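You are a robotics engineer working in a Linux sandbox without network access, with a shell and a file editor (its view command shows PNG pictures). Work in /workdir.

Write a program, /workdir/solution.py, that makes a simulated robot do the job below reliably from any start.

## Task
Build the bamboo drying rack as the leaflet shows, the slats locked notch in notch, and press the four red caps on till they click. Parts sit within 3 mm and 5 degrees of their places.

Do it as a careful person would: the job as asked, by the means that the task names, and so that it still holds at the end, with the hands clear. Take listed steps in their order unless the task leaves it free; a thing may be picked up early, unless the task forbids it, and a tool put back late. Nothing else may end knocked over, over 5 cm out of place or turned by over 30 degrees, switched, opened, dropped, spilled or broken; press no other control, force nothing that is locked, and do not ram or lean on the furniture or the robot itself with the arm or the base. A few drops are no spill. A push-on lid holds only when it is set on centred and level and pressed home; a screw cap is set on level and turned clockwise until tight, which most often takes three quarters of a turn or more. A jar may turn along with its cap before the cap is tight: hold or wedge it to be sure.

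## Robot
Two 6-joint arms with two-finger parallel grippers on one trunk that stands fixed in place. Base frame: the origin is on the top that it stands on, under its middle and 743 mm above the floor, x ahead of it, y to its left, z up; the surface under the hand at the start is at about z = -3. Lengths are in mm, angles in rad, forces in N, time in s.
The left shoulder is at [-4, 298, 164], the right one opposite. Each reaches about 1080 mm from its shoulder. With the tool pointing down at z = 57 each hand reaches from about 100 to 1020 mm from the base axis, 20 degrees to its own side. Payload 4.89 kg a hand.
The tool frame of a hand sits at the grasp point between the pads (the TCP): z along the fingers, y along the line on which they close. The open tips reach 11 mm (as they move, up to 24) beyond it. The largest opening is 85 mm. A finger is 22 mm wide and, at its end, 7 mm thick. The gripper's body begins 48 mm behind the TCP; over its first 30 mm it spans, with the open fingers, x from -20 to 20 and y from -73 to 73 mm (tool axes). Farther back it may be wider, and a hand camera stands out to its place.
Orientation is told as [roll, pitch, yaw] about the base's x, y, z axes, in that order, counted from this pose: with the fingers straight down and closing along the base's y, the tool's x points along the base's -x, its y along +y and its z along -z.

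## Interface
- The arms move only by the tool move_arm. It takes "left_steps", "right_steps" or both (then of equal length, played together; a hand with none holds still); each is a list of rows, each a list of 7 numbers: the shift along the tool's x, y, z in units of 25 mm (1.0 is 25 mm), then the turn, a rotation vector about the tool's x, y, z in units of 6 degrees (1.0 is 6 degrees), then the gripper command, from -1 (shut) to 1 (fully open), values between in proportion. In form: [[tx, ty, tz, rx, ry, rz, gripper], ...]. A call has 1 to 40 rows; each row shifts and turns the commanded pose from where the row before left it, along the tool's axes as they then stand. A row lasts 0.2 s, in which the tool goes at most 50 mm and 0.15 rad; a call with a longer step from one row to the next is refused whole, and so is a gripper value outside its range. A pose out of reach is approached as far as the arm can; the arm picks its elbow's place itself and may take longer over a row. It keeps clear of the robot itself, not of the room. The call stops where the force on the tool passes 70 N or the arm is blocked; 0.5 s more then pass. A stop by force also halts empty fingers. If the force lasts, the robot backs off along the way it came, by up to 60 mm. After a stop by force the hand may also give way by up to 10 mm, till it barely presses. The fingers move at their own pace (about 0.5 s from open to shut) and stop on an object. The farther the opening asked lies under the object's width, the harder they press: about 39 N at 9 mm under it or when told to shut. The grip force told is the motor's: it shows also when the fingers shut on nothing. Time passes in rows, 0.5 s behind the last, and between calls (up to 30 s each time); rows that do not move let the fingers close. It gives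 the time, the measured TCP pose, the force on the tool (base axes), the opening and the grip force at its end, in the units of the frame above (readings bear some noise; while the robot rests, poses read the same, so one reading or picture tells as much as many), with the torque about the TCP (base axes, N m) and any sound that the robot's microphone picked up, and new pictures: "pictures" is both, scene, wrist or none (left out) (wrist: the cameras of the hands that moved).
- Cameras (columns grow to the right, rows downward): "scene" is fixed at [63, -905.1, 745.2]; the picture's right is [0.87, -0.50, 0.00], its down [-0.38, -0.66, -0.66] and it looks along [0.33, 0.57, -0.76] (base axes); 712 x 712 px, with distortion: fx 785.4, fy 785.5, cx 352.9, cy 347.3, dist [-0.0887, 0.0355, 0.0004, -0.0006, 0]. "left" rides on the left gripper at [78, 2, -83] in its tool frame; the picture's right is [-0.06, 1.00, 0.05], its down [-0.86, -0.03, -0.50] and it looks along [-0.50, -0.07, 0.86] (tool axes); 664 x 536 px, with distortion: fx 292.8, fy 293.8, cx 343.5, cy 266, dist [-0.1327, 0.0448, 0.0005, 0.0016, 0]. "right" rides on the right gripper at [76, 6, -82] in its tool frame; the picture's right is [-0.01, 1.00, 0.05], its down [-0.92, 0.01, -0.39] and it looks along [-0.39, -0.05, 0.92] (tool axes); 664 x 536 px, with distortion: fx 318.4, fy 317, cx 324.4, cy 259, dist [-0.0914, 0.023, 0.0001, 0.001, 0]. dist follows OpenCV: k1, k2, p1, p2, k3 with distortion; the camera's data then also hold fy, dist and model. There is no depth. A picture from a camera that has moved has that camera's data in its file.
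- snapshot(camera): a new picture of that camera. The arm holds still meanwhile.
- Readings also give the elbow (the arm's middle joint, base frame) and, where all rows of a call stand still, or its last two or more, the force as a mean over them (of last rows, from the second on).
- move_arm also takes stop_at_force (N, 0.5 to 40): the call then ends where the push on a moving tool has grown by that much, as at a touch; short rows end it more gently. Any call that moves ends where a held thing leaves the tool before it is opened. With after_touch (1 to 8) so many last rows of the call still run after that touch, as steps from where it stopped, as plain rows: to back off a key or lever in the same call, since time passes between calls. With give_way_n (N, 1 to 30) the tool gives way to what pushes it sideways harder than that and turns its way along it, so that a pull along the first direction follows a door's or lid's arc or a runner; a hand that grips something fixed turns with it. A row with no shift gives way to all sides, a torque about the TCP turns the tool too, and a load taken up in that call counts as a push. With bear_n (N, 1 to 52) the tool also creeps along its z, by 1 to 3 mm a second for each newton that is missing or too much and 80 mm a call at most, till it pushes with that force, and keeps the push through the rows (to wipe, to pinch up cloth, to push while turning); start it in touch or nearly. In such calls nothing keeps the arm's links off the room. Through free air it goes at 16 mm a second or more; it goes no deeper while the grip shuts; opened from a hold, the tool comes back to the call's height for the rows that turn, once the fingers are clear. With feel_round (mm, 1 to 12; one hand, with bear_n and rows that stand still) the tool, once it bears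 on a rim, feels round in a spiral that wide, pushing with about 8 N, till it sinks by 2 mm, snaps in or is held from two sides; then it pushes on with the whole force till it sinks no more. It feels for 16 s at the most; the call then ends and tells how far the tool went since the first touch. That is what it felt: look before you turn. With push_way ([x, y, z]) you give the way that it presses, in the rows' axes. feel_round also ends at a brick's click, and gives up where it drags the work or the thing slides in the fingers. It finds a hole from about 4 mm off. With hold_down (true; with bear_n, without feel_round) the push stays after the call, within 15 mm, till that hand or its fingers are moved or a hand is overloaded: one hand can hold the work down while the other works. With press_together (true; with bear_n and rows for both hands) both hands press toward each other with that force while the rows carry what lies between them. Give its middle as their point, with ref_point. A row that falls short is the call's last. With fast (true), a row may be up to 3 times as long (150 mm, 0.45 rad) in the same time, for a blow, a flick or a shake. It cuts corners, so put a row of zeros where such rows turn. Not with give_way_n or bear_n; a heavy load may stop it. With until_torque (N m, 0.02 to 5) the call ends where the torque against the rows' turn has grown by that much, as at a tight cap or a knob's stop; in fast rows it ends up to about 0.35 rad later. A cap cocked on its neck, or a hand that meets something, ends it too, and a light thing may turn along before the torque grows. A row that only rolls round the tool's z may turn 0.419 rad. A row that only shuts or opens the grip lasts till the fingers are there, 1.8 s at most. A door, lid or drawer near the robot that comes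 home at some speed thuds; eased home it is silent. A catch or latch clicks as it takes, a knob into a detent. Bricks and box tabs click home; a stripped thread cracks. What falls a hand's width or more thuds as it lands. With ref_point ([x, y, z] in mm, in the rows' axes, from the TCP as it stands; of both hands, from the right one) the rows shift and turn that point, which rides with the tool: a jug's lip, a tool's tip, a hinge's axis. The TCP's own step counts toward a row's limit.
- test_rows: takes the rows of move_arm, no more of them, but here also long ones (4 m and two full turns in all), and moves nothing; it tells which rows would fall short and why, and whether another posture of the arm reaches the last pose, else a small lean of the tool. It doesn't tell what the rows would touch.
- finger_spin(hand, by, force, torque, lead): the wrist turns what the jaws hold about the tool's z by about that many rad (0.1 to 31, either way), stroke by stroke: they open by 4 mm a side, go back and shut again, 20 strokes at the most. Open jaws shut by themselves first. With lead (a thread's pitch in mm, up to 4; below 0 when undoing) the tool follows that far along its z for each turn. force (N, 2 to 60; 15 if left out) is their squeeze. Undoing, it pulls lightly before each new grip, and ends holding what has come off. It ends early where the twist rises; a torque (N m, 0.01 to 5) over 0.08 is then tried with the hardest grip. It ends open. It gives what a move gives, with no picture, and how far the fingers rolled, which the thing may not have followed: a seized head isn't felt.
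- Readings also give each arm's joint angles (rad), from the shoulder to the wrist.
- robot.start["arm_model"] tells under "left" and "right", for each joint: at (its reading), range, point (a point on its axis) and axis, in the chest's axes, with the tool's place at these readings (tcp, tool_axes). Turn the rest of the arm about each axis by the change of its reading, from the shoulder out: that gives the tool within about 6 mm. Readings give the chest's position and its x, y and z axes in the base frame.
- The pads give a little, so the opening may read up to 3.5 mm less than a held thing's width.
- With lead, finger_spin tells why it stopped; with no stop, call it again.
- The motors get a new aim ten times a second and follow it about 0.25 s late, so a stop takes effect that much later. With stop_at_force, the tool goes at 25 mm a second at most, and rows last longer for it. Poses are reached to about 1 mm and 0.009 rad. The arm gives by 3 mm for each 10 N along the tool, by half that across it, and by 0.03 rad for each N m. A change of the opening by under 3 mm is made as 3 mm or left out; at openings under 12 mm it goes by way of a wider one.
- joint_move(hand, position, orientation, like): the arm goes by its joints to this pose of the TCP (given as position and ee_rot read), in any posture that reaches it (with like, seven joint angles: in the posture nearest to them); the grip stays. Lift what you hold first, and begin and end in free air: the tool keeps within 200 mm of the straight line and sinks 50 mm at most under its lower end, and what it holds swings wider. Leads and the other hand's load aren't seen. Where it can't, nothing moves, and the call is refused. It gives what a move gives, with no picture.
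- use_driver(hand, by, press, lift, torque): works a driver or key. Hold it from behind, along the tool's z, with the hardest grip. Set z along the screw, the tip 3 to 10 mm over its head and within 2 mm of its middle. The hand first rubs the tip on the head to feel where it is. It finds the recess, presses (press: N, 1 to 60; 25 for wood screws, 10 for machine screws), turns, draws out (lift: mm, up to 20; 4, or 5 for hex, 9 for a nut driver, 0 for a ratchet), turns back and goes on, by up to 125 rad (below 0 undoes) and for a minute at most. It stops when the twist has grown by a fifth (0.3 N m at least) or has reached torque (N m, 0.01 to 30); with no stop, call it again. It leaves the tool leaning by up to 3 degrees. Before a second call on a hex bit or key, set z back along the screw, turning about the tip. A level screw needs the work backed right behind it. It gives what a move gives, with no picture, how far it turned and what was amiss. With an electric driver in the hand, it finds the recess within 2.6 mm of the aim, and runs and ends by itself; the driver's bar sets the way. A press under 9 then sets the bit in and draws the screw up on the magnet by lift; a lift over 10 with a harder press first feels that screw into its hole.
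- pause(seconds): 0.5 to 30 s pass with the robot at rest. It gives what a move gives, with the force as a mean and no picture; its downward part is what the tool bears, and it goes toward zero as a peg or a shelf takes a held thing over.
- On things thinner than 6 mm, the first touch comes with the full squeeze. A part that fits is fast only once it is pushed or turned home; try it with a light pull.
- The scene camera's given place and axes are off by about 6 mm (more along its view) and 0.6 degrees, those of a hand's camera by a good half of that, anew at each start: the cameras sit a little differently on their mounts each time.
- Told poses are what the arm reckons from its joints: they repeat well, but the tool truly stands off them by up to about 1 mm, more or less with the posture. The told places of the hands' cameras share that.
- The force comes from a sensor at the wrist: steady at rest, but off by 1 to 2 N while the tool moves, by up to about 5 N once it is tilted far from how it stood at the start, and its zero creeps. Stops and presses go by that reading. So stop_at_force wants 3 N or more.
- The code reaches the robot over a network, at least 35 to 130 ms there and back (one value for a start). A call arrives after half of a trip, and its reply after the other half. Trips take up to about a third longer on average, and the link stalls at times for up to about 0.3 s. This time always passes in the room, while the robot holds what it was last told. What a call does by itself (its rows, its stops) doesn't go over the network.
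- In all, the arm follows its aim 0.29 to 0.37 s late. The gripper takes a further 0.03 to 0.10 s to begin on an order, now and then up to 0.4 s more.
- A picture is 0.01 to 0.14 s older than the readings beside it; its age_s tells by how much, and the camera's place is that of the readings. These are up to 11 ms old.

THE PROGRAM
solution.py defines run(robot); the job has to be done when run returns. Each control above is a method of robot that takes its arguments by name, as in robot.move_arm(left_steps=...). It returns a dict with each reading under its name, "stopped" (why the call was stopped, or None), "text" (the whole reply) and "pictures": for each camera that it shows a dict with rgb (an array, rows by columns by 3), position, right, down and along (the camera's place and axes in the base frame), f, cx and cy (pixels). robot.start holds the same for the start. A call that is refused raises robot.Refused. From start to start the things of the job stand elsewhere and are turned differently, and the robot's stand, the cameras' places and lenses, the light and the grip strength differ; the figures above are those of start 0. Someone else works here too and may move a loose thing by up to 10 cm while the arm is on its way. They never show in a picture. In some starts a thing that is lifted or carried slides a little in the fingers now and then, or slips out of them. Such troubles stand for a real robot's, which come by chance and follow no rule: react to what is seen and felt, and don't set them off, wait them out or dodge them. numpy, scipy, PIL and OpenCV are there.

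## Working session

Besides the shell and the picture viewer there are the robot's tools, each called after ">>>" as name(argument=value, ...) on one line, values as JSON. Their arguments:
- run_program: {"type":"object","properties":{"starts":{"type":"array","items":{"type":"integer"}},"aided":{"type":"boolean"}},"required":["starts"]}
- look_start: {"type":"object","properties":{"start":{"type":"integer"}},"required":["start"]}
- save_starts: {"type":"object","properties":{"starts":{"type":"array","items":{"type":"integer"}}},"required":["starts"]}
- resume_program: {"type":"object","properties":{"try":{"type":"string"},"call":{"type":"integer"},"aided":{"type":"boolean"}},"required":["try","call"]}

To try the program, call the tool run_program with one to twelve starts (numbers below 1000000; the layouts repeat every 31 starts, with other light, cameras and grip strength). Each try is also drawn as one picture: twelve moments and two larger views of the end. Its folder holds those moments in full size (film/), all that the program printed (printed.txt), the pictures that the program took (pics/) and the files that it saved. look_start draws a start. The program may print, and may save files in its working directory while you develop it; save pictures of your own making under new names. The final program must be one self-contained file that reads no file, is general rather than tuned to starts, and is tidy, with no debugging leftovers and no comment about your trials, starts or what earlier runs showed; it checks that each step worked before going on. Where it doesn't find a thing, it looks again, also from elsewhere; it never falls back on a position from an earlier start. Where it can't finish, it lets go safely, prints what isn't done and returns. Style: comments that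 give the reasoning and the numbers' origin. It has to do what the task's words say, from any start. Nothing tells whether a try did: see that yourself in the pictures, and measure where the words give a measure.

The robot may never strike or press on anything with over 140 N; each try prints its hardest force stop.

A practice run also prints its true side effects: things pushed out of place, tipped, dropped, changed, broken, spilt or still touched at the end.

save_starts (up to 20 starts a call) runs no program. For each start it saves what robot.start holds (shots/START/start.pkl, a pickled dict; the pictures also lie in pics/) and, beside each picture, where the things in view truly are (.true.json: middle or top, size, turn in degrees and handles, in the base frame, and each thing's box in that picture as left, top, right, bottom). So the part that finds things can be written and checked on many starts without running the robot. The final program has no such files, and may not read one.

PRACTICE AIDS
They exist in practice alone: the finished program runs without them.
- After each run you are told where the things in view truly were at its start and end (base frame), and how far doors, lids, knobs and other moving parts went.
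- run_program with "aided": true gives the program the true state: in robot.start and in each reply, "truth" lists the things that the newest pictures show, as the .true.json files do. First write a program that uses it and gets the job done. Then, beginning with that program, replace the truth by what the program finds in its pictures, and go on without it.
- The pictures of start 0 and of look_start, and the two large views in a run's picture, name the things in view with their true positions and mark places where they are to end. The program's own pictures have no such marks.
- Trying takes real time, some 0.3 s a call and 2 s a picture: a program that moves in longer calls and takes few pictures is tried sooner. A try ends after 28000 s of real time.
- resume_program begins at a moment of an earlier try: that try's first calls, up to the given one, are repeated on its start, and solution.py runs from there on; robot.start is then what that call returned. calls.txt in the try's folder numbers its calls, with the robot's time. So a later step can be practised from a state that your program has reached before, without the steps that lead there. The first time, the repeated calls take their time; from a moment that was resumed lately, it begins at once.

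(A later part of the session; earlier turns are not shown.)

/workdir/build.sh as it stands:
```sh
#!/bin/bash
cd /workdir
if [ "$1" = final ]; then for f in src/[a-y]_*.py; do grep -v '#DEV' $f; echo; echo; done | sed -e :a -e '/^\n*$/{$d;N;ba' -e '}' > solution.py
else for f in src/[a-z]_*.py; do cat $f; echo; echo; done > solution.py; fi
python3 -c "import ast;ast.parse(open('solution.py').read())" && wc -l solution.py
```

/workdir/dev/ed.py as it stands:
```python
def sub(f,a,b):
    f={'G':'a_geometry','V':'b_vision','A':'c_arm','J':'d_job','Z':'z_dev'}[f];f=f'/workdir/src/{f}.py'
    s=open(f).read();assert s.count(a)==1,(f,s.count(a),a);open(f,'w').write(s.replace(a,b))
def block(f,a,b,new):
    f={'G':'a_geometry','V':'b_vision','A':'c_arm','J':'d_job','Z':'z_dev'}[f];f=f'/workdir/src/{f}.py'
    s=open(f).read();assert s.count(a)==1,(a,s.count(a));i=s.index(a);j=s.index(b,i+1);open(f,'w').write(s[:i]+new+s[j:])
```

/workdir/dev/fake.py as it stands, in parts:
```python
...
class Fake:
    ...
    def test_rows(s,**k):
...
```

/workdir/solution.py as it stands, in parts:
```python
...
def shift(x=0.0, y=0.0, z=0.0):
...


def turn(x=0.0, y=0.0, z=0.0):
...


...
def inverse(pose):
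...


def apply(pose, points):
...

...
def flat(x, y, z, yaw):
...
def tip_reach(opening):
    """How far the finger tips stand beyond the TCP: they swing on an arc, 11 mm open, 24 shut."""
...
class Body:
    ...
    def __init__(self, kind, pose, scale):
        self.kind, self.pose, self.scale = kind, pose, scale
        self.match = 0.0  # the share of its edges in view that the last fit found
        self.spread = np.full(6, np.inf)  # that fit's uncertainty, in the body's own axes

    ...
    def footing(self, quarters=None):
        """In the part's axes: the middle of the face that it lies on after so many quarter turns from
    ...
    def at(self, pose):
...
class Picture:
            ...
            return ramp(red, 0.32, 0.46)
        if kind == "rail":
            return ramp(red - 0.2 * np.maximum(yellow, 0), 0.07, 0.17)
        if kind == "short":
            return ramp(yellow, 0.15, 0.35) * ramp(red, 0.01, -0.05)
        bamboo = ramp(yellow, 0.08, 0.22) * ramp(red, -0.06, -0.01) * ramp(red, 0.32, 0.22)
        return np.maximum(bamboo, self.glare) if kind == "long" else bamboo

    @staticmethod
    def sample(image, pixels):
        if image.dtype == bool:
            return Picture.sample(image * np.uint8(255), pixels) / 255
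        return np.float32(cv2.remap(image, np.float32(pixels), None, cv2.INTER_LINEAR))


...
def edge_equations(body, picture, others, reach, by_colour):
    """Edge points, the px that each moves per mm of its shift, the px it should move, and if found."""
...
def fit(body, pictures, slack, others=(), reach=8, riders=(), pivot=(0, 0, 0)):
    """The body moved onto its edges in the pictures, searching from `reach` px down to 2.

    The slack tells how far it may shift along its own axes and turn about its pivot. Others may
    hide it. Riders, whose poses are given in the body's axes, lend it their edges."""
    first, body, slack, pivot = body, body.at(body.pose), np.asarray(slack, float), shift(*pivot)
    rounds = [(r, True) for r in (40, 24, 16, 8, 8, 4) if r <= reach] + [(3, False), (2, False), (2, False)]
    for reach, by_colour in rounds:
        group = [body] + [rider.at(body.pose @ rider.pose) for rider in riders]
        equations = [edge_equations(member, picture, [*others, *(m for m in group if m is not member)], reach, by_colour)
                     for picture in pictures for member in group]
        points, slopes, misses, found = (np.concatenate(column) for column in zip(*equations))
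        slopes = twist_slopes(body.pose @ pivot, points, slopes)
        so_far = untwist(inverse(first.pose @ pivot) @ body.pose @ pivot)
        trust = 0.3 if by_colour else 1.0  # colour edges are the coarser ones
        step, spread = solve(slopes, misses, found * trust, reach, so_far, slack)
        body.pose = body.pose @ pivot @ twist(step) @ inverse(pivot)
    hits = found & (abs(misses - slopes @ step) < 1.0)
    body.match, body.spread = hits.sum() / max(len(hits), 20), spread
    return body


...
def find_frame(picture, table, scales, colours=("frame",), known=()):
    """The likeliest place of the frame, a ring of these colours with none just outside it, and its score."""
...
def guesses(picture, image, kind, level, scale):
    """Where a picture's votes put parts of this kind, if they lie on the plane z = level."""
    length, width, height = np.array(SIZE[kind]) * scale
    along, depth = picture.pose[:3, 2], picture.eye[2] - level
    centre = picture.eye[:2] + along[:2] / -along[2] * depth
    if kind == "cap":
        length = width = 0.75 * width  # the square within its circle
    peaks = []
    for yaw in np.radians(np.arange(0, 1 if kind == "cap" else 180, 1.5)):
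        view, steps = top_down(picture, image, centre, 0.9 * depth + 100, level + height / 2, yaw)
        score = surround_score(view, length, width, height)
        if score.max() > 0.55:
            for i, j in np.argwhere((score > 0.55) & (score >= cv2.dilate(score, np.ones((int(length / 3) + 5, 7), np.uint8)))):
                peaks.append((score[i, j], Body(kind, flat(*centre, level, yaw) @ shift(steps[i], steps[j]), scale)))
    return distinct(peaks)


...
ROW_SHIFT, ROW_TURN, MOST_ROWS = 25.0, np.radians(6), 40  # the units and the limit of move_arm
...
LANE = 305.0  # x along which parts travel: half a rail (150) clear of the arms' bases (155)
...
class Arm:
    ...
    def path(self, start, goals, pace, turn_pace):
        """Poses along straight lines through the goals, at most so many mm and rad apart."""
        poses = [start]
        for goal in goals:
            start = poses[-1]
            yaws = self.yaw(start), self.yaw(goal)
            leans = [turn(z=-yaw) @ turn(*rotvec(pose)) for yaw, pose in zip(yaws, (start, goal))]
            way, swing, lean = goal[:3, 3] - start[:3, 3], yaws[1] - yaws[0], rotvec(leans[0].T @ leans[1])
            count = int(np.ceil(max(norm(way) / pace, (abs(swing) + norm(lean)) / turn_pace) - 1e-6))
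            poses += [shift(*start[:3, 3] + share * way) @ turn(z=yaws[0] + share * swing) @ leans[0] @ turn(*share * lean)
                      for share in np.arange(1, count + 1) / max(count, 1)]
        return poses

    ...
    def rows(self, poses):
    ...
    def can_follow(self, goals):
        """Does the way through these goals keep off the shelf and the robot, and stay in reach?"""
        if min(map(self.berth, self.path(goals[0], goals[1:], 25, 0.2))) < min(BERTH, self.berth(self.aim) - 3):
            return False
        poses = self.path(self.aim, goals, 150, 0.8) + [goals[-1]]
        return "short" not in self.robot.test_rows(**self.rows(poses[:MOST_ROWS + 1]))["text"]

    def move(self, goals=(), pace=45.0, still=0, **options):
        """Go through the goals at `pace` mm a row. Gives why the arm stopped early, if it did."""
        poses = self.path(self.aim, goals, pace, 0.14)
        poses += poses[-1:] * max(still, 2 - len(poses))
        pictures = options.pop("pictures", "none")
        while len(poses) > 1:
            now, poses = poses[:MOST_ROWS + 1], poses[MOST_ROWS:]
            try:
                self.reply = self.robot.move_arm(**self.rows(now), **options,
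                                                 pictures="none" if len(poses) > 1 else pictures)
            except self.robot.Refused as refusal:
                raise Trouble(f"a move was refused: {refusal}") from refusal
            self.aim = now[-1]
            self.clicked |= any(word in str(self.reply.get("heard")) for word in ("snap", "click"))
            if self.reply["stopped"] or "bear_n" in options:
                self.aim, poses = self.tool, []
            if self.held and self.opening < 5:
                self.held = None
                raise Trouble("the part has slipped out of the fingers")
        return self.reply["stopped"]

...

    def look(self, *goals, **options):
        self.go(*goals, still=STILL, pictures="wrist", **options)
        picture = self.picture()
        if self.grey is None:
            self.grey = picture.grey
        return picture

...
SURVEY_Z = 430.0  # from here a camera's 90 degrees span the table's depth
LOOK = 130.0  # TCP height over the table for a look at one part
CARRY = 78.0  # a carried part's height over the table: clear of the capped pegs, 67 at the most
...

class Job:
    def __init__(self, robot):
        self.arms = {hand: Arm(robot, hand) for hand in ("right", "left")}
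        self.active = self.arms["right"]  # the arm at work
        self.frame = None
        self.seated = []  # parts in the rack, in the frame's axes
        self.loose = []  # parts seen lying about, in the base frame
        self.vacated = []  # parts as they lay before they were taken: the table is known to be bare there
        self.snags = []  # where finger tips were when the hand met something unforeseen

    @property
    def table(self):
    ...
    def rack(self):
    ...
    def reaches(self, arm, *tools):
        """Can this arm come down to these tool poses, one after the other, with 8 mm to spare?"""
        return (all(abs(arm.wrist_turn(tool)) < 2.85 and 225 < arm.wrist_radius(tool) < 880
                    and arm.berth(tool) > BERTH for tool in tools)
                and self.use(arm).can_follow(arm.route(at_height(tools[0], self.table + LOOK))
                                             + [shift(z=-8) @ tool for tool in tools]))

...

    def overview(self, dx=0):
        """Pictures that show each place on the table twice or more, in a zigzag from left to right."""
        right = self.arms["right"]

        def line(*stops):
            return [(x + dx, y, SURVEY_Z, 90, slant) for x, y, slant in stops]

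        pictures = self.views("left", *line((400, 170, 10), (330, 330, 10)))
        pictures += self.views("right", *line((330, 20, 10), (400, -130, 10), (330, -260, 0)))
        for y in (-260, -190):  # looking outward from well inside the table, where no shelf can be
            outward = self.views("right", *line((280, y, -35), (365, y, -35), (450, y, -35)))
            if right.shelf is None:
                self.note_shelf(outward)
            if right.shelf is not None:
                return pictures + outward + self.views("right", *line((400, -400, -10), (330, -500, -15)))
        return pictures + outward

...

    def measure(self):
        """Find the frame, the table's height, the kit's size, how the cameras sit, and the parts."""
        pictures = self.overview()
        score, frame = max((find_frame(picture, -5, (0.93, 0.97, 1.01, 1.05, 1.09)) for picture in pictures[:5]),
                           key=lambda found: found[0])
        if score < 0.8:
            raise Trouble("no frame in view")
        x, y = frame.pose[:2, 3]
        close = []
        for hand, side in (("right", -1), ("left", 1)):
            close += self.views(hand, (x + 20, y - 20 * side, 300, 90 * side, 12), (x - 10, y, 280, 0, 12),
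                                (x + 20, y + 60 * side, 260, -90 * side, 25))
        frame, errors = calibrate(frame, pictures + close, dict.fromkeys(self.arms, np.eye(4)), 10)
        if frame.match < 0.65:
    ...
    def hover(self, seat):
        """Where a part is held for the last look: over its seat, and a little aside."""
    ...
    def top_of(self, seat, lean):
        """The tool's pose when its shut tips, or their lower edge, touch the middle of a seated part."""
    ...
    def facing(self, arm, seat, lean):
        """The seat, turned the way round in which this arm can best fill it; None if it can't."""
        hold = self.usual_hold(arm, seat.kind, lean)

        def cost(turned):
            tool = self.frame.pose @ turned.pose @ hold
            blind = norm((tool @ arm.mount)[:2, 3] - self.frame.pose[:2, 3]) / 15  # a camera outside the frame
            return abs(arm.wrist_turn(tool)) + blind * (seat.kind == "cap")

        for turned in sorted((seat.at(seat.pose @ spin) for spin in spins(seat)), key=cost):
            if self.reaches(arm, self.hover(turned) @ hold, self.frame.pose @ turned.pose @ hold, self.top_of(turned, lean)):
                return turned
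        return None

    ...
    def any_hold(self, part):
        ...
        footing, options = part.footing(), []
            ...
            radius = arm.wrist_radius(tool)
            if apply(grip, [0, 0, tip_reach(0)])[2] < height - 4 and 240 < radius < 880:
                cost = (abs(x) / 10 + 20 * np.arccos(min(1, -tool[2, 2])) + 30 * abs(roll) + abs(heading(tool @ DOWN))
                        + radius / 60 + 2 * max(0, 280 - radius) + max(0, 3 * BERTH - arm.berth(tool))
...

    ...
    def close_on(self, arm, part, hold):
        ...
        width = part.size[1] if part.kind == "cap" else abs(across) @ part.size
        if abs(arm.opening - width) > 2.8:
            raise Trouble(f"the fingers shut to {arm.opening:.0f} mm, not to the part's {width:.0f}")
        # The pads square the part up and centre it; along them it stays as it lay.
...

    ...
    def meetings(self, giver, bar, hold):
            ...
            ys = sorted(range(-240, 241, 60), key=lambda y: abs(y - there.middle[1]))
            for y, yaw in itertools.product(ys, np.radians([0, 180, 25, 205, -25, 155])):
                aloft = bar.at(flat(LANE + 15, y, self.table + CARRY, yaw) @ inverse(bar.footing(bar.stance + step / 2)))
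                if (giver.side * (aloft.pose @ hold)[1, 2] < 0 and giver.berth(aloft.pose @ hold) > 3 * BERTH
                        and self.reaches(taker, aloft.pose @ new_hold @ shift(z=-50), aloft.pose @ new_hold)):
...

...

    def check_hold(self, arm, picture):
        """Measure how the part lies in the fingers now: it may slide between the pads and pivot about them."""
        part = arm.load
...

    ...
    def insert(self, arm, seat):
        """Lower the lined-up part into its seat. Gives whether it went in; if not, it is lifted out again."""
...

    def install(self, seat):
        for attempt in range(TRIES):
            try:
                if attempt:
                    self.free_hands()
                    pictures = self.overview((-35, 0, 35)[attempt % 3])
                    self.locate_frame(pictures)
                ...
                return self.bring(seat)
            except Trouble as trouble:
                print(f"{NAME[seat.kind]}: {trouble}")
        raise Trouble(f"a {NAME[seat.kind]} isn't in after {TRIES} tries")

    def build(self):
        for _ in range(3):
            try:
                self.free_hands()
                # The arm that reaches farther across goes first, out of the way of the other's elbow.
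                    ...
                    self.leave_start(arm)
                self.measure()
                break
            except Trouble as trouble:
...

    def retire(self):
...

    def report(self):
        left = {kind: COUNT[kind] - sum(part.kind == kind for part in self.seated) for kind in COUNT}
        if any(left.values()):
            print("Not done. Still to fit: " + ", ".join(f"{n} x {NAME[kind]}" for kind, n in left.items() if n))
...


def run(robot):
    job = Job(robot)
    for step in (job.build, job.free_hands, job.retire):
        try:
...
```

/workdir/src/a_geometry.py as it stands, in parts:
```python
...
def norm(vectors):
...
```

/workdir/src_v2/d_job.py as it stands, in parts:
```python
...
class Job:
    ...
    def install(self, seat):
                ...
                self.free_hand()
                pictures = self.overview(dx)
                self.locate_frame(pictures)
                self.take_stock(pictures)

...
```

```bash
cd /workdir && cp -r src src_v3 && python3 - <<'E'
import sys; sys.path.insert(0,'dev')
from ed import *
sub('V','''        equations = [edge_equations(member, picture, [*others, *(m for m in group if m is not member)], reach, by_colour)
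                     for picture in pictures for member in group]''','''        equations = [edge_equations(one, picture, [*others, *(m for m in group if m is not one)], reach, by_colour)
                     for picture in pictures for one in group]''')
sub('V','''        if score.max() > 0.55:
            for i, j in np.argwhere((score > 0.55) & (score >= cv2.dilate(score, np.ones((int(length / 3) + 5, 7), np.uint8)))):
''','''        if score.max() > 0.55:  # a plain patch of the colour scores 0.5
            best_nearby = cv2.dilate(score, np.ones((int(length / 3) + 5, 7), np.uint8))
            for i, j in np.argwhere((score > 0.55) & (score >= best_nearby)):
''')
sub('A','''            poses += [shift(*start[:3, 3] + share * way) @ turn(z=yaws[0] + share * swing) @ leans[0] @ turn(*share * lean)
                      for share in np.arange(1, count + 1) / max(count, 1)]''','''            poses += [flat(*start[:3, 3] + share * way, yaws[0] + share * swing) @ leans[0] @ turn(*share * lean)
                      for share in np.arange(1, count + 1) / max(count, 1)]''')
sub('A','''        return "short" not in self.robot.test_rows(**self.rows(poses[:MOST_ROWS + 1]))["text"]
''','''        try:
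            return "short" not in self.robot.test_rows(**self.rows(poses[:MOST_ROWS + 1]))["text"]
        except self.robot.Refused:
            return False
''')
sub('A','''    def look(self, *goals, **options):
''','''    def look(self, *goals, **options):
        """Go there, come to rest (a picture is up to 0.14 s older than its pose) and take a picture."""
''')
sub('A','''        poses = self.path(self.aim, goals, pace, 0.14)
''','''        poses = self.path(self.aim, goals, pace, 0.14)  # a row may go 50 mm and 0.15 rad
''')
sub('A','''            if self.held and self.opening < 5:
''','''            if self.held and self.opening < 5:  # no part is thinner than 11 mm, and the pads give by 3.5
''')
sub('G','''        self.match = 0.0  # the share of its edges in view that the last fit found
''','''        # The share of its edges in view that the last fit found. A wrong pose can still line up with
        # one side of a part, so a fit is believed from about a half on.
        self.match = 0.0
''')
sub('J','''            if self.reaches(arm, self.hover(turned) @ hold, self.frame.pose @ turned.pose @ hold, self.top_of(turned, lean)):
''','''            tools = self.hover(turned) @ hold, self.frame.pose @ turned.pose @ hold, self.top_of(turned, lean)
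            if self.reaches(arm, *tools):
''')
sub('J','''            for y, yaw in itertools.product(ys, np.radians([0, 180, 25, 205, -25, 155])):
                aloft = bar.at(flat(LANE + 15, y, self.table + CARRY, yaw) @ inverse(bar.footing(bar.stance + step / 2)))
''','''            halfway = inverse(bar.footing(bar.stance + step / 2))
            for y, yaw in itertools.product(ys, np.radians([0, 180, 25, 205, -25, 155])):
                aloft = bar.at(flat(LANE + 15, y, self.table + CARRY, yaw) @ halfway)
''')
sub('J','''    def check_hold(self, arm, picture):
''','''    @staticmethod
    def check_hold(arm, picture):
''')
sub('J','''class Job:
''','''class Job:
    """The two arms, what is known of the things on the table, and the steps of the work."""

''')
sub('J','''        """Can this arm come down to these tool poses, one after the other, with 8 mm to spare?"""
''','''        """Can this arm come down to these tool poses, one after the other, with 8 mm to spare?

        The robot is asked only if the last joint stays 0.3 rad short of half a turn, and the wrist
        between where the arm is folded up and where it is stretched out."""
''')
sub('J','''        """Pictures that show each place on the table twice or more, in a zigzag from left to right."""
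''','''        """Pictures that show each place within the arms' reach twice or more, in a zigzag from left to right.
        With dx the whole zigzag lies that much farther out, for a look from elsewhere."""
''')
sub('J','''            if apply(grip, [0, 0, tip_reach(0)])[2] < height - 4 and 240 < radius < 880:
''','''            if apply(grip, [0, 0, tip_reach(0)])[2] < height - 4 and 240 < radius < 880:  # 4 mm of pad on the part
                # 3 degrees of lean cost as much as 10 mm off the middle; lack of room outweighs both.
''')
sub('J','''        if abs(arm.opening - width) > 2.8:
''','''        if abs(arm.opening - width) > 2.8:  # a slat on its side would be 4 mm wider
''')
sub('J','''    def install(self, seat):
''','''    def install(self, seat):
        """Fill one seat. Each further try begins with a new survey, from other viewpoints than the last."""
''')
sub('J','''    def build(self):
        for _ in range(3):
''','''    def build(self):
        """Survey the table, from elsewhere if that fails, then fill the seats in the leaflet's order."""
        for dx in SURVEY_SHIFTS:
''')
sub('J','''                self.measure()
''','''                self.measure(dx)
''')
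sub('J','''    def measure(self):
''','''    def measure(self, dx):
''')
sub('J','''        pictures = self.overview()
''','''        pictures = self.overview(dx)
''')
sub('J','''    def overview(self, dx=0):
''','''    def overview(self, dx):
''')
sub('J','''self.overview((-35, 0, 35)[attempt % 3])''','''self.overview(SURVEY_SHIFTS[(attempt - 1) % 3])''')
sub('J','''LOOK = 130.0 ''','''SURVEY_SHIFTS = (0, 35, -35)  # half the zigzag's width, so that a repeated survey has all new viewpoints
LOOK = 130.0 ''')
sub('J','''        score, frame = max((find_frame(picture, -5, (0.93, 0.97, 1.01, 1.05, 1.09)) for picture in pictures[:5]),
                           key=lambda found: found[0])
''','''        # A rough search is enough: the table is within 1 cm of z = -5, and kits differ by some percent.
        score, frame = max((find_frame(picture, -5, (0.93, 0.97, 1.01, 1.05, 1.09)) for picture in pictures[:5]),
                           key=lambda found: found[0], default=(0, None))
''')
sub('J','''    def report(self):
''','''    def report(self):
        """Tell what is done and what isn't."""
''')
sub('J','''        except Trouble as trouble:
            print(f"Stopped: {trouble}")
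        except Exception as e:  #DEV
            import traceback; say(traceback.format_exc()); print('CRASH', repr(e))  #DEV
''','''        except Exception as error:  # whatever went wrong, the hands still have to let go and clear off
            print(f"Stopped: {error}")
            import traceback; say(traceback.format_exc())  #DEV
''')
sub('J','''def run(robot):
''','''def run(robot):
    """Build the rack. In any case end with both hands empty and parked, and say what isn't done."""
''')
E
./build.sh final && python3 dev/lint.py && tail -45 solution.py
```

```text
1688 solution.py
undefined set()
leftover 724     """A step didn't work; the text says what was seen or felt."""
leftover 1681     """Build the rack. In any case end with both hands empty and parked, and say what isn't done."""
no docstring: ['__init__', '__init__', '__init__', '__init__']
                self.tidy()
                return self.bring(seat)
            except Trouble as trouble:
                print(f"{NAME[seat.kind]}: {trouble}")
        raise Trouble(f"a {NAME[seat.kind]} isn't in after {TRIES} tries")

    def build(self):
        """Survey the table, from elsewhere if that fails, then fill the seats in the leaflet's order."""
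        for dx in SURVEY_SHIFTS:
            try:
                self.free_hands()
                # The arm that reaches farther across goes first, out of the way of the other's elbow.
                for arm in sorted(self.arms.values(), key=lambda arm: arm.side * arm.aim[1, 3]):
                    self.leave_start(arm)
                self.measure(dx)
                break
            except Trouble as trouble:
                print(f"survey: {trouble}")
        else:
            raise Trouble("the kit can't be made out")
        for seat in self.seats():
            self.install(seat)

    def retire(self):
        self.free_hands()
        self.park(self.use(self.active))

    def report(self):
        """Tell what is done and what isn't."""
        left = {kind: COUNT[kind] - sum(part.kind == kind for part in self.seated) for kind in COUNT}
        if any(left.values()):
            print("Not done. Still to fit: " + ", ".join(f"{n} x {NAME[kind]}" for kind, n in left.items() if n))
        else:
            print("The rack is built and its four caps are pressed on.")


def run(robot):
    """Build the rack. In any case end with both hands empty and parked, and say what isn't done."""
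    job = Job(robot)
    for step in (job.build, job.free_hands, job.retire):
        try:
            step()
        except Exception as error:  # whatever went wrong, the hands still have to let go and clear off
            print(f"Stopped: {error}")
    job.report()
```

```bash
cd /workdir && python3 - <<'E'
import sys; sys.path.insert(0,'dev')
from ed import *
sub('J','''    def retire(self):
''','''    def retire(self):
        """Park both hands, once it is sure that they hold nothing."""
''')
E
./build.sh final && python3 dev/lint.py | head -1 && md5sum solution.py
```

```text
1689 solution.py
undefined set()
099da92b1c9756840b95416b1deec117  solution.py
```

>>> run_program(starts=[1015,1016,1017,1018,1019,1020,1021,1022])

```text
start 1015: the program ran to its end; ended at 826 s after 327 calls; force stops 0; side effects: none; picture: runs/024_start1015/film.png
truly, at the start (base frame, mm): rack frame middle [305.0, -59.0, 17.0], turned -80.0 degrees; long slat middle [338.0, -232.0, -2.0], turned 1.0 degrees; short slat middle [345.0, 125.0, -2.0], turned -179.0 degrees; long slat middle [396.0, -279.0, -2.0], turned 9.0 degrees; short slat middle [392.0, -464.0, -2.0], turned 2.0 degrees; long slat middle [212.0, -529.0, -2.0], turned 14.0 degrees; short slat middle [422.0, -548.0, -2.0], turned -172.0 degrees; long slat middle [413.0, -363.0, -2.0], turned 0.0 degrees; short slat middle [324.0, -321.0, -2.0], turned 5.0 degrees; top rail middle [218.0, 172.0, -4.0], turned 15.0 degrees; top rail middle [297.0, -435.0, -4.0], turned 2.0 degrees; peg cap middle [469.0, 79.0, -2.0], turned 79.0 degrees; peg cap middle [489.0, -92.0, -2.0], turned 86.0 degrees; peg cap middle [471.0, -142.0, -2.0], turned 87.0 degrees; peg cap middle [458.0,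 -12.0, -2.0], turned 46.0 degrees; leaflet middle [628.0, -98.0, 123.0], turned -85.0 degrees
truly, at the end (base frame, mm): rack frame middle [305.0, -58.0, 17.0], turned -80.0 degrees; long slat middle [361.0, -49.0, 10.0], turned 100.0 degrees; short slat middle [309.0, -81.0, 15.0], turned -170.0 degrees; long slat middle [324.0, -55.0, 10.0], turned 100.0 degrees; short slat middle [302.0, -35.0, 15.0], turned 10.0 degrees; long slat middle [249.0, -68.0, 10.0], turned 100.0 degrees; short slat middle [294.0, 12.0, 15.0], turned -171.0 degrees; long slat middle [287.0, -61.0, 10.0], turned 100.0 degrees; short slat middle [317.0, -128.0, 15.0], turned 10.0 degrees; top rail middle [399.0, -43.0, 29.0], turned -80.0 degrees; top rail middle [211.0, -73.0, 29.0], turned -80.0 degrees; peg cap middle [380.0, 73.0, 44.0], turned 132.0 degrees; peg cap middle [230.0, -189.0, 43.0], turned -25.0 degrees; peg cap middle [419.0, -157.0, 43.0], turned 52.0 degrees; peg cap middle [191.0, 41.0, 43.0], turned -155.0 degrees
The rack is built and its four caps are pressed on.

start 1016: the program ran to its end; ended at 894 s after 365 calls; force stops 0; side effects: none; picture: runs/024_start1016/film.png
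truly, at the start (base frame, mm): rack frame middle [221.0, 81.0, 22.0], turned -85.0 degrees; long slat middle [275.0, -118.0, 1.0], turned 9.0 degrees; short slat middle [248.0, -292.0, 1.0], turned 11.0 degrees; long slat middle [289.0, -160.0, 1.0], turned 7.0 degrees; short slat middle [293.0, -319.0, 1.0], turned 10.0 degrees; long slat middle [248.0, -198.0, 1.0], turned 5.0 degrees; short slat middle [288.0, 338.0, 1.0], turned -177.0 degrees; long slat middle [327.0, -248.0, 1.0], turned 9.0 degrees; short slat middle [239.0, 292.0, 1.0], turned 4.0 degrees; top rail middle [363.0, -406.0, -1.0], turned -179.0 degrees; top rail middle [347.0, -347.0, -1.0], turned -170.0 degrees; peg cap middle [409.0, 172.0, 1.0], turned 111.0 degrees; peg cap middle [393.0, 98.0, 1.0], turned 141.0 degrees; peg cap middle [381.0, -29.0, 1.0], turned 152.0 degrees; peg cap middle [395.0, 19.0, 1.0], turned -31.0 degrees; leaflet middle [543.0, 38.0, 126.0], turned -85.0 degrees
truly, at the end (base frame, mm): rack frame middle [222.0, 81.0, 22.0], turned -85.0 degrees; long slat middle [283.0, 86.0, 14.0], turned 95.0 degrees; short slat middle [215.0, 157.0, 20.0], turned 5.0 degrees; long slat middle [242.0, 82.0, 14.0], turned 95.0 degrees; short slat middle [229.0, 2.0, 20.0], turned 5.0 degrees; long slat middle [201.0, 78.0, 14.0], turned 95.0 degrees; short slat middle [219.0, 106.0, 20.0], turned -175.0 degrees; long slat middle [160.0, 75.0, 14.0], turned 95.0 degrees; short slat middle [224.0, 54.0, 20.0], turned 5.0 degrees; top rail middle [119.0, 71.0, 35.0], turned -85.0 degrees; top rail middle [325.0, 89.0, 35.0], turned 95.0 degrees; peg cap middle [314.0, 216.0, 49.0], turned 161.0 degrees; peg cap middle [107.0, 197.0, 49.0], turned -33.0 degrees; peg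 cap middle [336.0, -36.0, 49.0], turned 114.0 degrees; peg cap middle [130.0, -55.0, 49.0], turned -174.0 degrees; lid middle [440.0, -618.0, 444.0], turned -84.0 degrees
The rack is built and its four caps are pressed on.

start 1017: the program ran to its end; ended at 1092 s after 444 calls; force stops 0; side effects: none; picture: runs/024_start1017/film.png
truly, at the start (base frame, mm): rack frame middle [285.0, 32.0, 21.0], turned -94.0 degrees; long slat middle [354.0, -149.0, 2.0], turned -4.0 degrees; short slat middle [401.0, -322.0, 2.0], turned 5.0 degrees; long slat middle [345.0, -208.0, 2.0], turned 1.0 degrees; short slat middle [308.0, -369.0, 2.0], turned -10.0 degrees; long slat middle [369.0, -246.0, 2.0], turned 4.0 degrees; short slat middle [388.0, -426.0, 2.0], turned -4.0 degrees; long slat middle [325.0, 220.0, 2.0], turned -177.0 degrees; short slat middle [350.0, -490.0, 2.0], turned 178.0 degrees; top rail middle [301.0, 264.0, 0.0], turned 1.0 degrees; top rail middle [369.0, -291.0, 0.0], turned -173.0 degrees; peg cap middle [432.0, 166.0, 2.0], turned 65.0 degrees; peg cap middle [348.0, 297.0, 2.0], turned -123.0 degrees; peg cap middle [431.0, 46.0, 2.0], turned 128.0 degrees; peg cap middle [414.0, -37.0, 2.0], turned -12.0 degrees; leaflet middle [612.0, -22.0, 127.0], turned -88.0 degrees
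truly, at the end (base frame, mm): rack frame middle [285.0, 32.0, 21.0], turned -93.0 degrees; long slat middle [341.0, 29.0, 13.0], turned 87.0 degrees; short slat middle [280.0, -38.0, 19.0], turned -3.0 degrees; long slat middle [266.0, 33.0, 13.0], turned 87.0 degrees; short slat middle [283.0, 9.0, 19.0], turned -3.0 degrees; long slat middle [228.0, 36.0, 13.0], turned 87.0 degrees; short slat middle [286.0, 55.0, 19.0], turned -3.0 degrees; long slat middle [303.0, 31.0, 13.0], turned 87.0 degrees; short slat middle [288.0, 102.0, 19.0], turned 177.0 degrees; top rail middle [191.0, 37.0, 32.0], turned 87.0 degrees; top rail middle [378.0, 27.0, 32.0], turned -93.0 degrees; peg cap middle [385.0, 141.0, 47.0], turned 108.0 degrees; peg cap middle [198.0, 152.0, 45.0], turned -5.0 degrees; peg cap middle [184.0, -77.0, 45.0], turned 4.0 degrees; peg cap middle [372.0, -88.0, 45.0], turned -61.0 degrees; empty pink food colour bottle middle [484.0, -751.0, 401.0], turned -79.0 degrees
short slat: the part isn't where it was
rail: the part has slipped out of the fingers
The rack is built and its four caps are pressed on.

start 1018: the program ran to its end; ended at 950 s after 405 calls; force stops 0; side effects: none; picture: runs/024_start1018/film.png
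truly, at the start (base frame, mm): rack frame middle [320.0, 7.0, 27.0], turned -92.0 degrees; long slat middle [321.0, -169.0, 6.0], turned -2.0 degrees; short slat middle [223.0, -356.0, 6.0], turned -1.0 degrees; long slat middle [266.0, -225.0, 6.0], turned 175.0 degrees; short slat middle [294.0, -407.0, 6.0], turned -7.0 degrees; long slat middle [275.0, -276.0, 6.0], turned -5.0 degrees; short slat middle [361.0, -453.0, 6.0], turned -1.0 degrees; long slat middle [210.0, -320.0, 6.0], turned -3.0 degrees; short slat middle [254.0, -492.0, 6.0], turned -2.0 degrees; top rail middle [364.0, 250.0, 4.0], turned -4.0 degrees; top rail middle [382.0, 202.0, 4.0], turned 0.0 degrees; peg cap middle [486.0, 105.0, 6.0], turned 143.0 degrees; peg cap middle [479.0, 20.0, 6.0], turned 94.0 degrees; peg cap middle [442.0, -255.0, 6.0], turned 174.0 degrees; peg cap middle [464.0, -76.0, 6.0], turned -174.0 degrees; pink food colour bottle middle [377.0, -707.0, 404.0], turned -95.0 degrees
truly, at the end (base frame, mm): rack frame middle [321.0, 7.0, 27.0], turned -92.0 degrees; long slat middle [299.0, 8.0, 19.0], turned 88.0 degrees; short slat middle [319.0, -20.0, 25.0], turned -2.0 degrees; long slat middle [385.0, 5.0, 19.0], turned 88.0 degrees; short slat middle [321.0, 34.0, 25.0], turned -2.0 degrees; long slat middle [342.0, 7.0, 19.0], turned 88.0 degrees; short slat middle [317.0, -73.0, 25.0], turned -2.0 degrees; long slat middle [256.0, 10.0, 19.0], turned -92.0 degrees; short slat middle [323.0, 88.0, 25.0], turned -2.0 degrees; top rail middle [213.0, 12.0, 40.0], turned -92.0 degrees; top rail middle [428.0, 3.0, 40.0], turned -92.0 degrees; peg cap middle [433.0, 134.0, 56.0], turned -175.0 degrees; peg cap middle [218.0, 143.0, 56.0], turned -148.0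 degrees; peg cap middle [208.0, -119.0, 56.0], turned 51.0 degrees; peg cap middle [423.0, -128.0, 56.0], turned 139.0 degrees; lid middle [377.0, -707.0, 448.0], turned -95.0 degrees
The rack is built and its four caps are pressed on.

start 1019: the program ran to its end; ended at 911 s after 388 calls; force stops 0; side effects: none; picture: runs/024_start1019/film.png
truly, at the start (base frame, mm): rack frame middle [322.0, 91.0, 20.0], turned -84.0 degrees; long slat middle [389.0, -80.0, -1.0], turned 10.0 degrees; short slat middle [391.0, -265.0, -1.0], turned 9.0 degrees; long slat middle [331.0, -149.0, -1.0], turned 8.0 degrees; short slat middle [401.0, -294.0, -1.0], turned 10.0 degrees; long slat middle [406.0, -176.0, -1.0], turned 10.0 degrees; short slat middle [377.0, -343.0, -1.0], turned 17.0 degrees; long slat middle [462.0, -199.0, -1.0], turned 13.0 degrees; short slat middle [424.0, -388.0, -1.0], turned 5.0 degrees; top rail middle [376.0, 338.0, -4.0], turned 9.0 degrees; top rail middle [325.0, 286.0, -4.0], turned 7.0 degrees; peg cap middle [457.0, 158.0, -1.0], turned -87.0 degrees; peg cap middle [492.0, -25.0, -1.0], turned 154.0 degrees; peg cap middle [482.0, 81.0, -1.0], turned 87.0 degrees; peg cap middle [484.0, 46.0, -1.0], turned 114.0 degrees; leaflet middle [627.0, 85.0, 123.0], turned -82.0 degrees
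truly, at the end (base frame, mm): rack frame middle [270.0, 90.0, 20.0], turned -83.0 degrees; long slat middle [332.0, 98.0, 11.0], turned 97.0 degrees; short slat middle [279.0, 12.0, 17.0], turned 7.0 degrees; long slat middle [291.0, 92.0, 11.0], turned 96.0 degrees; short slat middle [273.0, 64.0, 17.0], turned 7.0 degrees; long slat middle [249.0, 88.0, 11.0], turned 96.0 degrees; short slat middle [267.0, 116.0, 17.0], turned 7.0 degrees; long slat middle [208.0, 83.0, 11.0], turned 96.0 degrees; short slat middle [261.0, 168.0, 17.0], turned 6.0 degrees; top rail middle [166.0, 79.0, 32.0], turned -83.0 degrees; top rail middle [375.0, 103.0, 32.0], turned -83.0 degrees; peg cap middle [360.0, 230.0, 47.0], turned -35.0 degrees; peg cap middle [389.0, -25.0, 48.0], turned 116.0 degrees; peg cap middle [152.0, 206.0, 48.0], turned -101.0 degrees; peg cap middle [180.0, -49.0, 47.0], turned -59.0 degrees
long slat: the part doesn't lie in the fingers as it was taken
long slat: the part doesn't lie in the fingers as it was taken
The rack is built and its four caps are pressed on.

start 1020: the program ran to its end; ended at 885 s after 364 calls; force stops 0; side effects: none; picture: runs/024_start1020/film.png
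truly, at the start (base frame, mm): rack frame middle [304.0, -41.0, 24.0], turned -96.0 degrees; long slat middle [305.0, -222.0, 3.0], turned -3.0 degrees; short slat middle [298.0, -395.0, 3.0], turned -10.0 degrees; long slat middle [323.0, -276.0, 3.0], turned -9.0 degrees; short slat middle [286.0, -444.0, 3.0], turned -6.0 degrees; long slat middle [299.0, -303.0, 3.0], turned 171.0 degrees; short slat middle [276.0, -496.0, 3.0], turned -5.0 degrees; long slat middle [312.0, -354.0, 3.0], turned -6.0 degrees; short slat middle [236.0, -557.0, 3.0], turned -12.0 degrees; top rail middle [387.0, 221.0, 1.0], turned -7.0 degrees; top rail middle [424.0, 148.0, 1.0], turned -10.0 degrees; peg cap middle [462.0, 22.0, 3.0], turned 86.0 degrees; peg cap middle [466.0, 99.0, 3.0], turned -44.0 degrees; peg cap middle [450.0, -140.0, 3.0], turned 43.0 degrees; peg cap middle [474.0, -11.0, 3.0], turned -170.0 degrees; leaflet middle [601.0, -133.0, 127.0], turned -97.0 degrees
truly, at the end (base frame, mm): rack frame middle [303.0, -41.0, 24.0], turned -96.0 degrees; long slat middle [367.0, -48.0, 16.0], turned 84.0 degrees; short slat middle [295.0, -121.0, 22.0], turned -6.0 degrees; long slat middle [324.0, -44.0, 16.0], turned 84.0 degrees; short slat middle [300.0, -67.0, 22.0], turned -6.0 degrees; long slat middle [282.0, -39.0, 16.0], turned -96.0 degrees; short slat middle [307.0, -15.0, 22.0], turned -6.0 degrees; long slat middle [239.0, -34.0, 16.0], turned 84.0 degrees; short slat middle [312.0, 39.0, 22.0], turned -6.0 degrees; top rail middle [197.0, -30.0, 37.0], turned -96.0 degrees; top rail middle [409.0, -53.0, 37.0], turned -96.0 degrees; peg cap middle [211.0, 99.0, 52.0], turned -160.0 degrees; peg cap middle [423.0, 77.0, 52.0], turned -4.0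 degrees; peg cap middle [396.0, -182.0, 52.0], turned -8.0 degrees; peg cap middle [183.0, -159.0, 52.0], turned 93.0 degrees; pink food colour bottle middle [359.0, -749.0, 401.0], turned -97.0 degrees
The rack is built and its four caps are pressed on.

start 1021: the program ran to its end; ended at 963 s after 378 calls; force stops 0; side effects: none; picture: runs/024_start1021/film.png
truly, at the start (base frame, mm): rack frame middle [285.0, -24.0, 25.0], turned -81.0 degrees; long slat middle [411.0, -175.0, 6.0], turned 14.0 degrees; short slat middle [385.0, -385.0, 6.0], turned 4.0 degrees; long slat middle [427.0, -247.0, 6.0], turned -1.0 degrees; short slat middle [442.0, -415.0, 6.0], turned 8.0 degrees; long slat middle [394.0, -277.0, 6.0], turned -3.0 degrees; short slat middle [432.0, -481.0, 6.0], turned 17.0 degrees; long slat middle [320.0, -358.0, 6.0], turned 12.0 degrees; short slat middle [339.0, -544.0, 6.0], turned -162.0 degrees; top rail middle [185.0, 184.0, 4.0], turned 12.0 degrees; top rail middle [328.0, 179.0, 4.0], turned 14.0 degrees; peg cap middle [433.0, 96.0, 6.0], turned 53.0 degrees; peg cap middle [491.0, 11.0, 6.0], turned 105.0 degrees; peg cap middle [472.0, 86.0, 6.0], turned 52.0 degrees; peg cap middle [571.0, -344.0, 6.0], turned 33.0 degrees; leaflet middle [631.0, -34.0, 131.0], turned -80.0 degrees
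truly, at the end (base frame, mm): rack frame middle [286.0, -23.0, 25.0], turned -81.0 degrees; long slat middle [341.0, -14.0, 17.0], turned 99.0 degrees; short slat middle [297.0, -92.0, 23.0], turned 9.0 degrees; long slat middle [304.0, -20.0, 17.0], turned 99.0 degrees; short slat middle [290.0, -47.0, 23.0], turned 9.0 degrees; long slat middle [268.0, -26.0, 17.0], turned 99.0 degrees; short slat middle [282.0, -1.0, 23.0], turned 9.0 degrees; long slat middle [231.0, -32.0, 17.0], turned -81.0 degrees; short slat middle [275.0, 46.0, 23.0], turned -171.0 degrees; top rail middle [194.0, -38.0, 36.0], turned -81.0 degrees; top rail middle [377.0, -8.0, 36.0], turned -81.0 degrees; peg cap middle [212.0, -150.0, 51.0], turned -57.0 degrees; peg cap middle [395.0, -121.0, 51.0], turned 55.0 degrees; peg cap middle [359.0, 103.0, 49.0], turned 107.0 degrees; peg cap middle [176.0, 74.0, 49.0], turned 162.0 degrees
short slat: the part stands 6 mm off its seat's height
The rack is built and its four caps are pressed on.

start 1022: the program ran to its end; ended at 951 s after 379 calls; force stops 0; side effects: none; picture: runs/024_start1022/film.png
truly, at the start (base frame, mm): rack frame middle [301.0, 36.0, 25.0], turned -177.0 degrees; long slat middle [330.0, -130.0, 4.0], turned -2.0 degrees; short slat middle [266.0, -291.0, 4.0], turned -3.0 degrees; long slat middle [364.0, -171.0, 4.0], turned -6.0 degrees; short slat middle [365.0, -355.0, 4.0], turned 2.0 degrees; long slat middle [342.0, -222.0, 4.0], turned -3.0 degrees; short slat middle [312.0, -400.0, 4.0], turned 5.0 degrees; long slat middle [360.0, -260.0, 4.0], turned -6.0 degrees; short slat middle [388.0, -459.0, 4.0], turned -10.0 degrees; top rail middle [381.0, 289.0, 2.0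], turned -5.0 degrees; top rail middle [245.0, 248.0, 2.0], turned -2.0 degrees; peg cap middle [514.0, 141.0, 4.0], turned -153.0 degrees; peg cap middle [457.0, -102.0, 4.0], turned 50.0 degrees; peg cap middle [479.0, 11.0, 4.0], turned 103.0 degrees; peg cap middle [496.0, -39.0, 4.0], turned -154.0 degrees; leaflet middle [635.0, -34.0, 128.0], turned -96.0 degrees
truly, at the end (base frame, mm): rack frame middle [301.0, 36.0, 25.0], turned -177.0 degrees; long slat middle [305.0, -28.0, 17.0], turned 3.0 degrees; short slat middle [275.0, 34.0, 23.0], turned 93.0 degrees; long slat middle [303.0, 14.0, 17.0], turned 3.0 degrees; short slat middle [222.0, 31.0, 23.0], turned 93.0 degrees; long slat middle [300.0, 57.0, 17.0], turned 3.0 degrees; short slat middle [329.0, 37.0, 23.0], turned -87.0 degrees; long slat middle [298.0, 100.0, 17.0], turned 3.0 degrees; short slat middle [381.0, 40.0, 23.0], turned 93.0 degrees; top rail middle [296.0, 142.0, 38.0], turned 3.0 degrees; top rail middle [308.0, -70.0, 38.0], turned -177.0 degrees; peg cap middle [425.0, 150.0, 54.0], turned -121.0 degrees; peg cap middle [177.0, -77.0, 55.0], turned -83.0 degrees; peg cap middle [166.0, 135.0, 55.0], turned -102.0 degrees; peg cap middle [437.0, -63.0, 54.0], turned 179.0 degrees; empty pink food colour bottle middle [426.0, -740.0, 402.0], turned -86.0 degrees
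long slat: the part isn't where it was
The rack is built and its four caps are pressed on.
```

```bash
cd /workdir && cat > dev/score.py <<'E'
import sys,numpy as np
from scipy.optimize import least_squares, linear_sum_assignment
# line: start | frame x y z yaw | 8 slats (long, short alternating) x y z yaw | 2 rails x y z yaw | 4 caps x y z
S={'L':[(0,y,20) for y in(-60,-20,20,60)],'S':[(x,0,26) for x in(-75,-25,25,75)],'R':[(0,y,40) for y in(-100,100)],'C':[(x,y,54) for x in(-122,122) for y in(-100,100)]}
for line in sys.stdin:
    v=list(map(float,line.split())); n=int(v[0]); f=np.array(v[1:5]); bars=np.array(v[5:45]).reshape(10,4); caps=np.array(v[45:]).reshape(4,3)
    G={'L':bars[0:8:2],'S':bars[1:8:2],'R':bars[8:],'C':caps}
    def res(p):
        a=np.radians(f[3]+p[1]); R=np.array([[np.cos(a),-np.sin(a),0],[np.sin(a),np.cos(a),0],[0,0,1]]); out=[]
        for k,g in G.items():
            w=(np.array(S[k])-[0,0,28])*p[0]@R.T+f[:3]; d=g[:,None,:3]-w[None]
            i,j=linear_sum_assignment(np.linalg.norm(d,axis=2)); out.append(d[i,j])
        return np.concatenate(out)
    p=least_squares(lambda p:res(p).ravel(),[1,0],bounds=([.9,-.5],[1.1,.5])).x
    e=np.linalg.norm(res(p),axis=1); ang=abs((bars[:,3]-f[3]+45)%90-45).max()
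    print(n,'scale %.3f worst mm: long %.1f short %.1f rail %.1f cap %.1f; worst deg %d'%(p[0],e[:4].max(),e[4:8].max(),e[8:10].max(),e[10:].max(),ang))
E
python3 dev/score.py <<'E'
1015 305 -58 17 -80 361 -49 10 100 309 -81 15 -170 324 -55 10 100 302 -35 15 10 249 -68 10 100 294 12 15 -171 287 -61 10 100 317 -128 15 10 399 -43 29 -80 211 -73 29 -80 380 73 44 230 -189 43 419 -157 43 191 41 43
1016 222 81 22 -85 283 86 14 95 215 157 20 5 242 82 14 95 229 2 20 5 201 78 14 95 219 106 20 -175 160 75 14 95 224 54 20 5 119 71 35 -85 325 89 35 95 314 216 49 107 197 49 336 -36 49 130 -55 49
1017 285 32 21 -93 341 29 13 87 280 -38 19 -3 266 33 13 87 283 9 19 -3 228 36 13 87 286 55 19 -3 303 31 13 87 288 102 19 177 191 37 32 87 378 27 32 -93 385 141 47 198 152 45 184 -77 45 372 -88 45
1018 321 7 27 -92 299 8 19 88 319 -20 25 -2 385 5 19 88 321 34 25 -2 342 7 19 88 317 -73 25 -2 256 10 19 -92 323 88 25 -2 213 12 40 -92 428 3 40 -92 433 134 56 218 143 56 208 -119 56 423 -128 56
1019 270 90 20 -83 332 98 11 97 279 12 17 7 291 92 11 96 273 64 17 7 249 88 11 96 267 116 17 7 208 83 11 96 261 168 17 6 166 79 32 -83 375 103 32 -83 360 230 47 389 -25 48 152 206 48 180 -49 47
1020 303 -41 24 -96 367 -48 16 84 295 -121 22 -6 324 -44 16 84 300 -67 22 -6 282 -39 16 -96 307 -15 22 -6 239 -34 16 84 312 39 22 -6 197 -30 37 -96 409 -53 37 -96 211 99 52 423 77 52 396 -182 52 183 -159 52
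1021 286 -23 25 -81 341 -14 17 99 297 -92 23 9 304 -20 17 99 290 -47 23 9 268 -26 17 99 282 -1 23 9 231 -32 17 -81 275 46 23 -171 194 -38 36 -81 377 -8 36 -81 212 -150 51 395 -121 51 359 103 49 176 74 49
1022 301 36 25 -177 305 -28 17 3 275 34 23 93 303 14 17 3 222 31 23 93 300 57 17 3 329 37 23 -87 298 100 17 3 381 40 23 93 296 142 38 3 308 -70 38 -177 425 150 54 177 -77 55 166 135 55 437 -63 54
E
grep -n "bear_n" runs/024_start1021/calls.txt | cut -c1-260 | head; sed -n 200,201p runs/024_start1021/calls.txt | cut -c1-400
```

```text
1015 scale 0.956 worst mm: long 1.1 short 1.1 rail 1.0 cap 2.2; worst deg 1
1016 scale 1.036 worst mm: long 1.2 short 1.6 rail 1.4 cap 0.8; worst deg 0
1017 scale 0.939 worst mm: long 1.2 short 1.1 rail 0.9 cap 1.6; worst deg 0
1018 scale 1.076 worst mm: long 1.2 short 1.3 rail 0.9 cap 1.4; worst deg 0
1019 scale 1.050 worst mm: long 1.2 short 0.9 rail 1.4 cap 1.2; worst deg 1
1020 scale 1.067 worst mm: long 0.9 short 1.3 rail 0.7 cap 0.9; worst deg 0
1021 scale 0.929 worst mm: long 0.7 short 1.1 rail 0.8 cap 2.1; worst deg 0
1022 scale 1.066 worst mm: long 1.2 short 1.5 rail 1.2 cap 2.4; worst deg 0
200 524.9 s move_arm
201 526.4 s move_arm
```

```bash
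cd /workdir && ls runs/024_start1021/pics | grep png | tr '\n' ' ' | sed 's/_right.png/r/g; s/_left.png/l/g'; echo; cat runs/024_start1021/printed.txt | head; grep -v "move_arm$\|test_rows$" runs/024_start1021/calls.txt | head -5; cat runs/024_start1021/pics/040_*.json | tr -d ' \n' | cut -c1-600
```

```text
000l 000r 000_scene.png 005l 007l 012r 014r 017r 019r 021r 024r 026r 028r 032r 035r 037r 042l 044l 047l 059r 060r 061r 065r 078r 082r 083r 087r 100r 104r 105r 109r 119r 125r 126r 131r 144r 148r 149r 153r 165r 169r 171r 172r 175r 194l 195l 197l 201r 203r 205r 207r 209r 211r 213r 215r 218r 220r 222r 224r 226r 230r 231r 240r 243r 245r 247r 249r 253r 254r 258r 267r 272r 273r 276r 286r 290r 291r 294r 304r 309l 310l 311l 315l 325l 329l 331l 334l 346l 350l 351l 355l 364l 369l 370l 374l 383l 388l 389l 393l 402l 407r 409r 414r 424r 
short slat: the part stands 6 mm off its seat's height
The rack is built and its four caps are pressed on.cat: 'runs/024_start1021/pics/040_*.json': No such file or directory
```

```bash
cd /workdir && python3 - <<'E'
import cv2,numpy as np,glob
ns=[171,172,175,203,226,230,243,253,254]
im=[cv2.resize(cv2.imread(glob.glob(f'runs/024_start1021/pics/{n:03d}_*t.png')[0]),(498,402)) for n in ns]
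for i,n in zip(im,ns): cv2.putText(i,str(n),(5,20),0,0.7,(0,255,255),2)
cv2.imwrite('v/m.png',np.vstack([np.hstack(im[i:i+3]) for i in(0,3,6)]))
E
```

```text
(no output)
```

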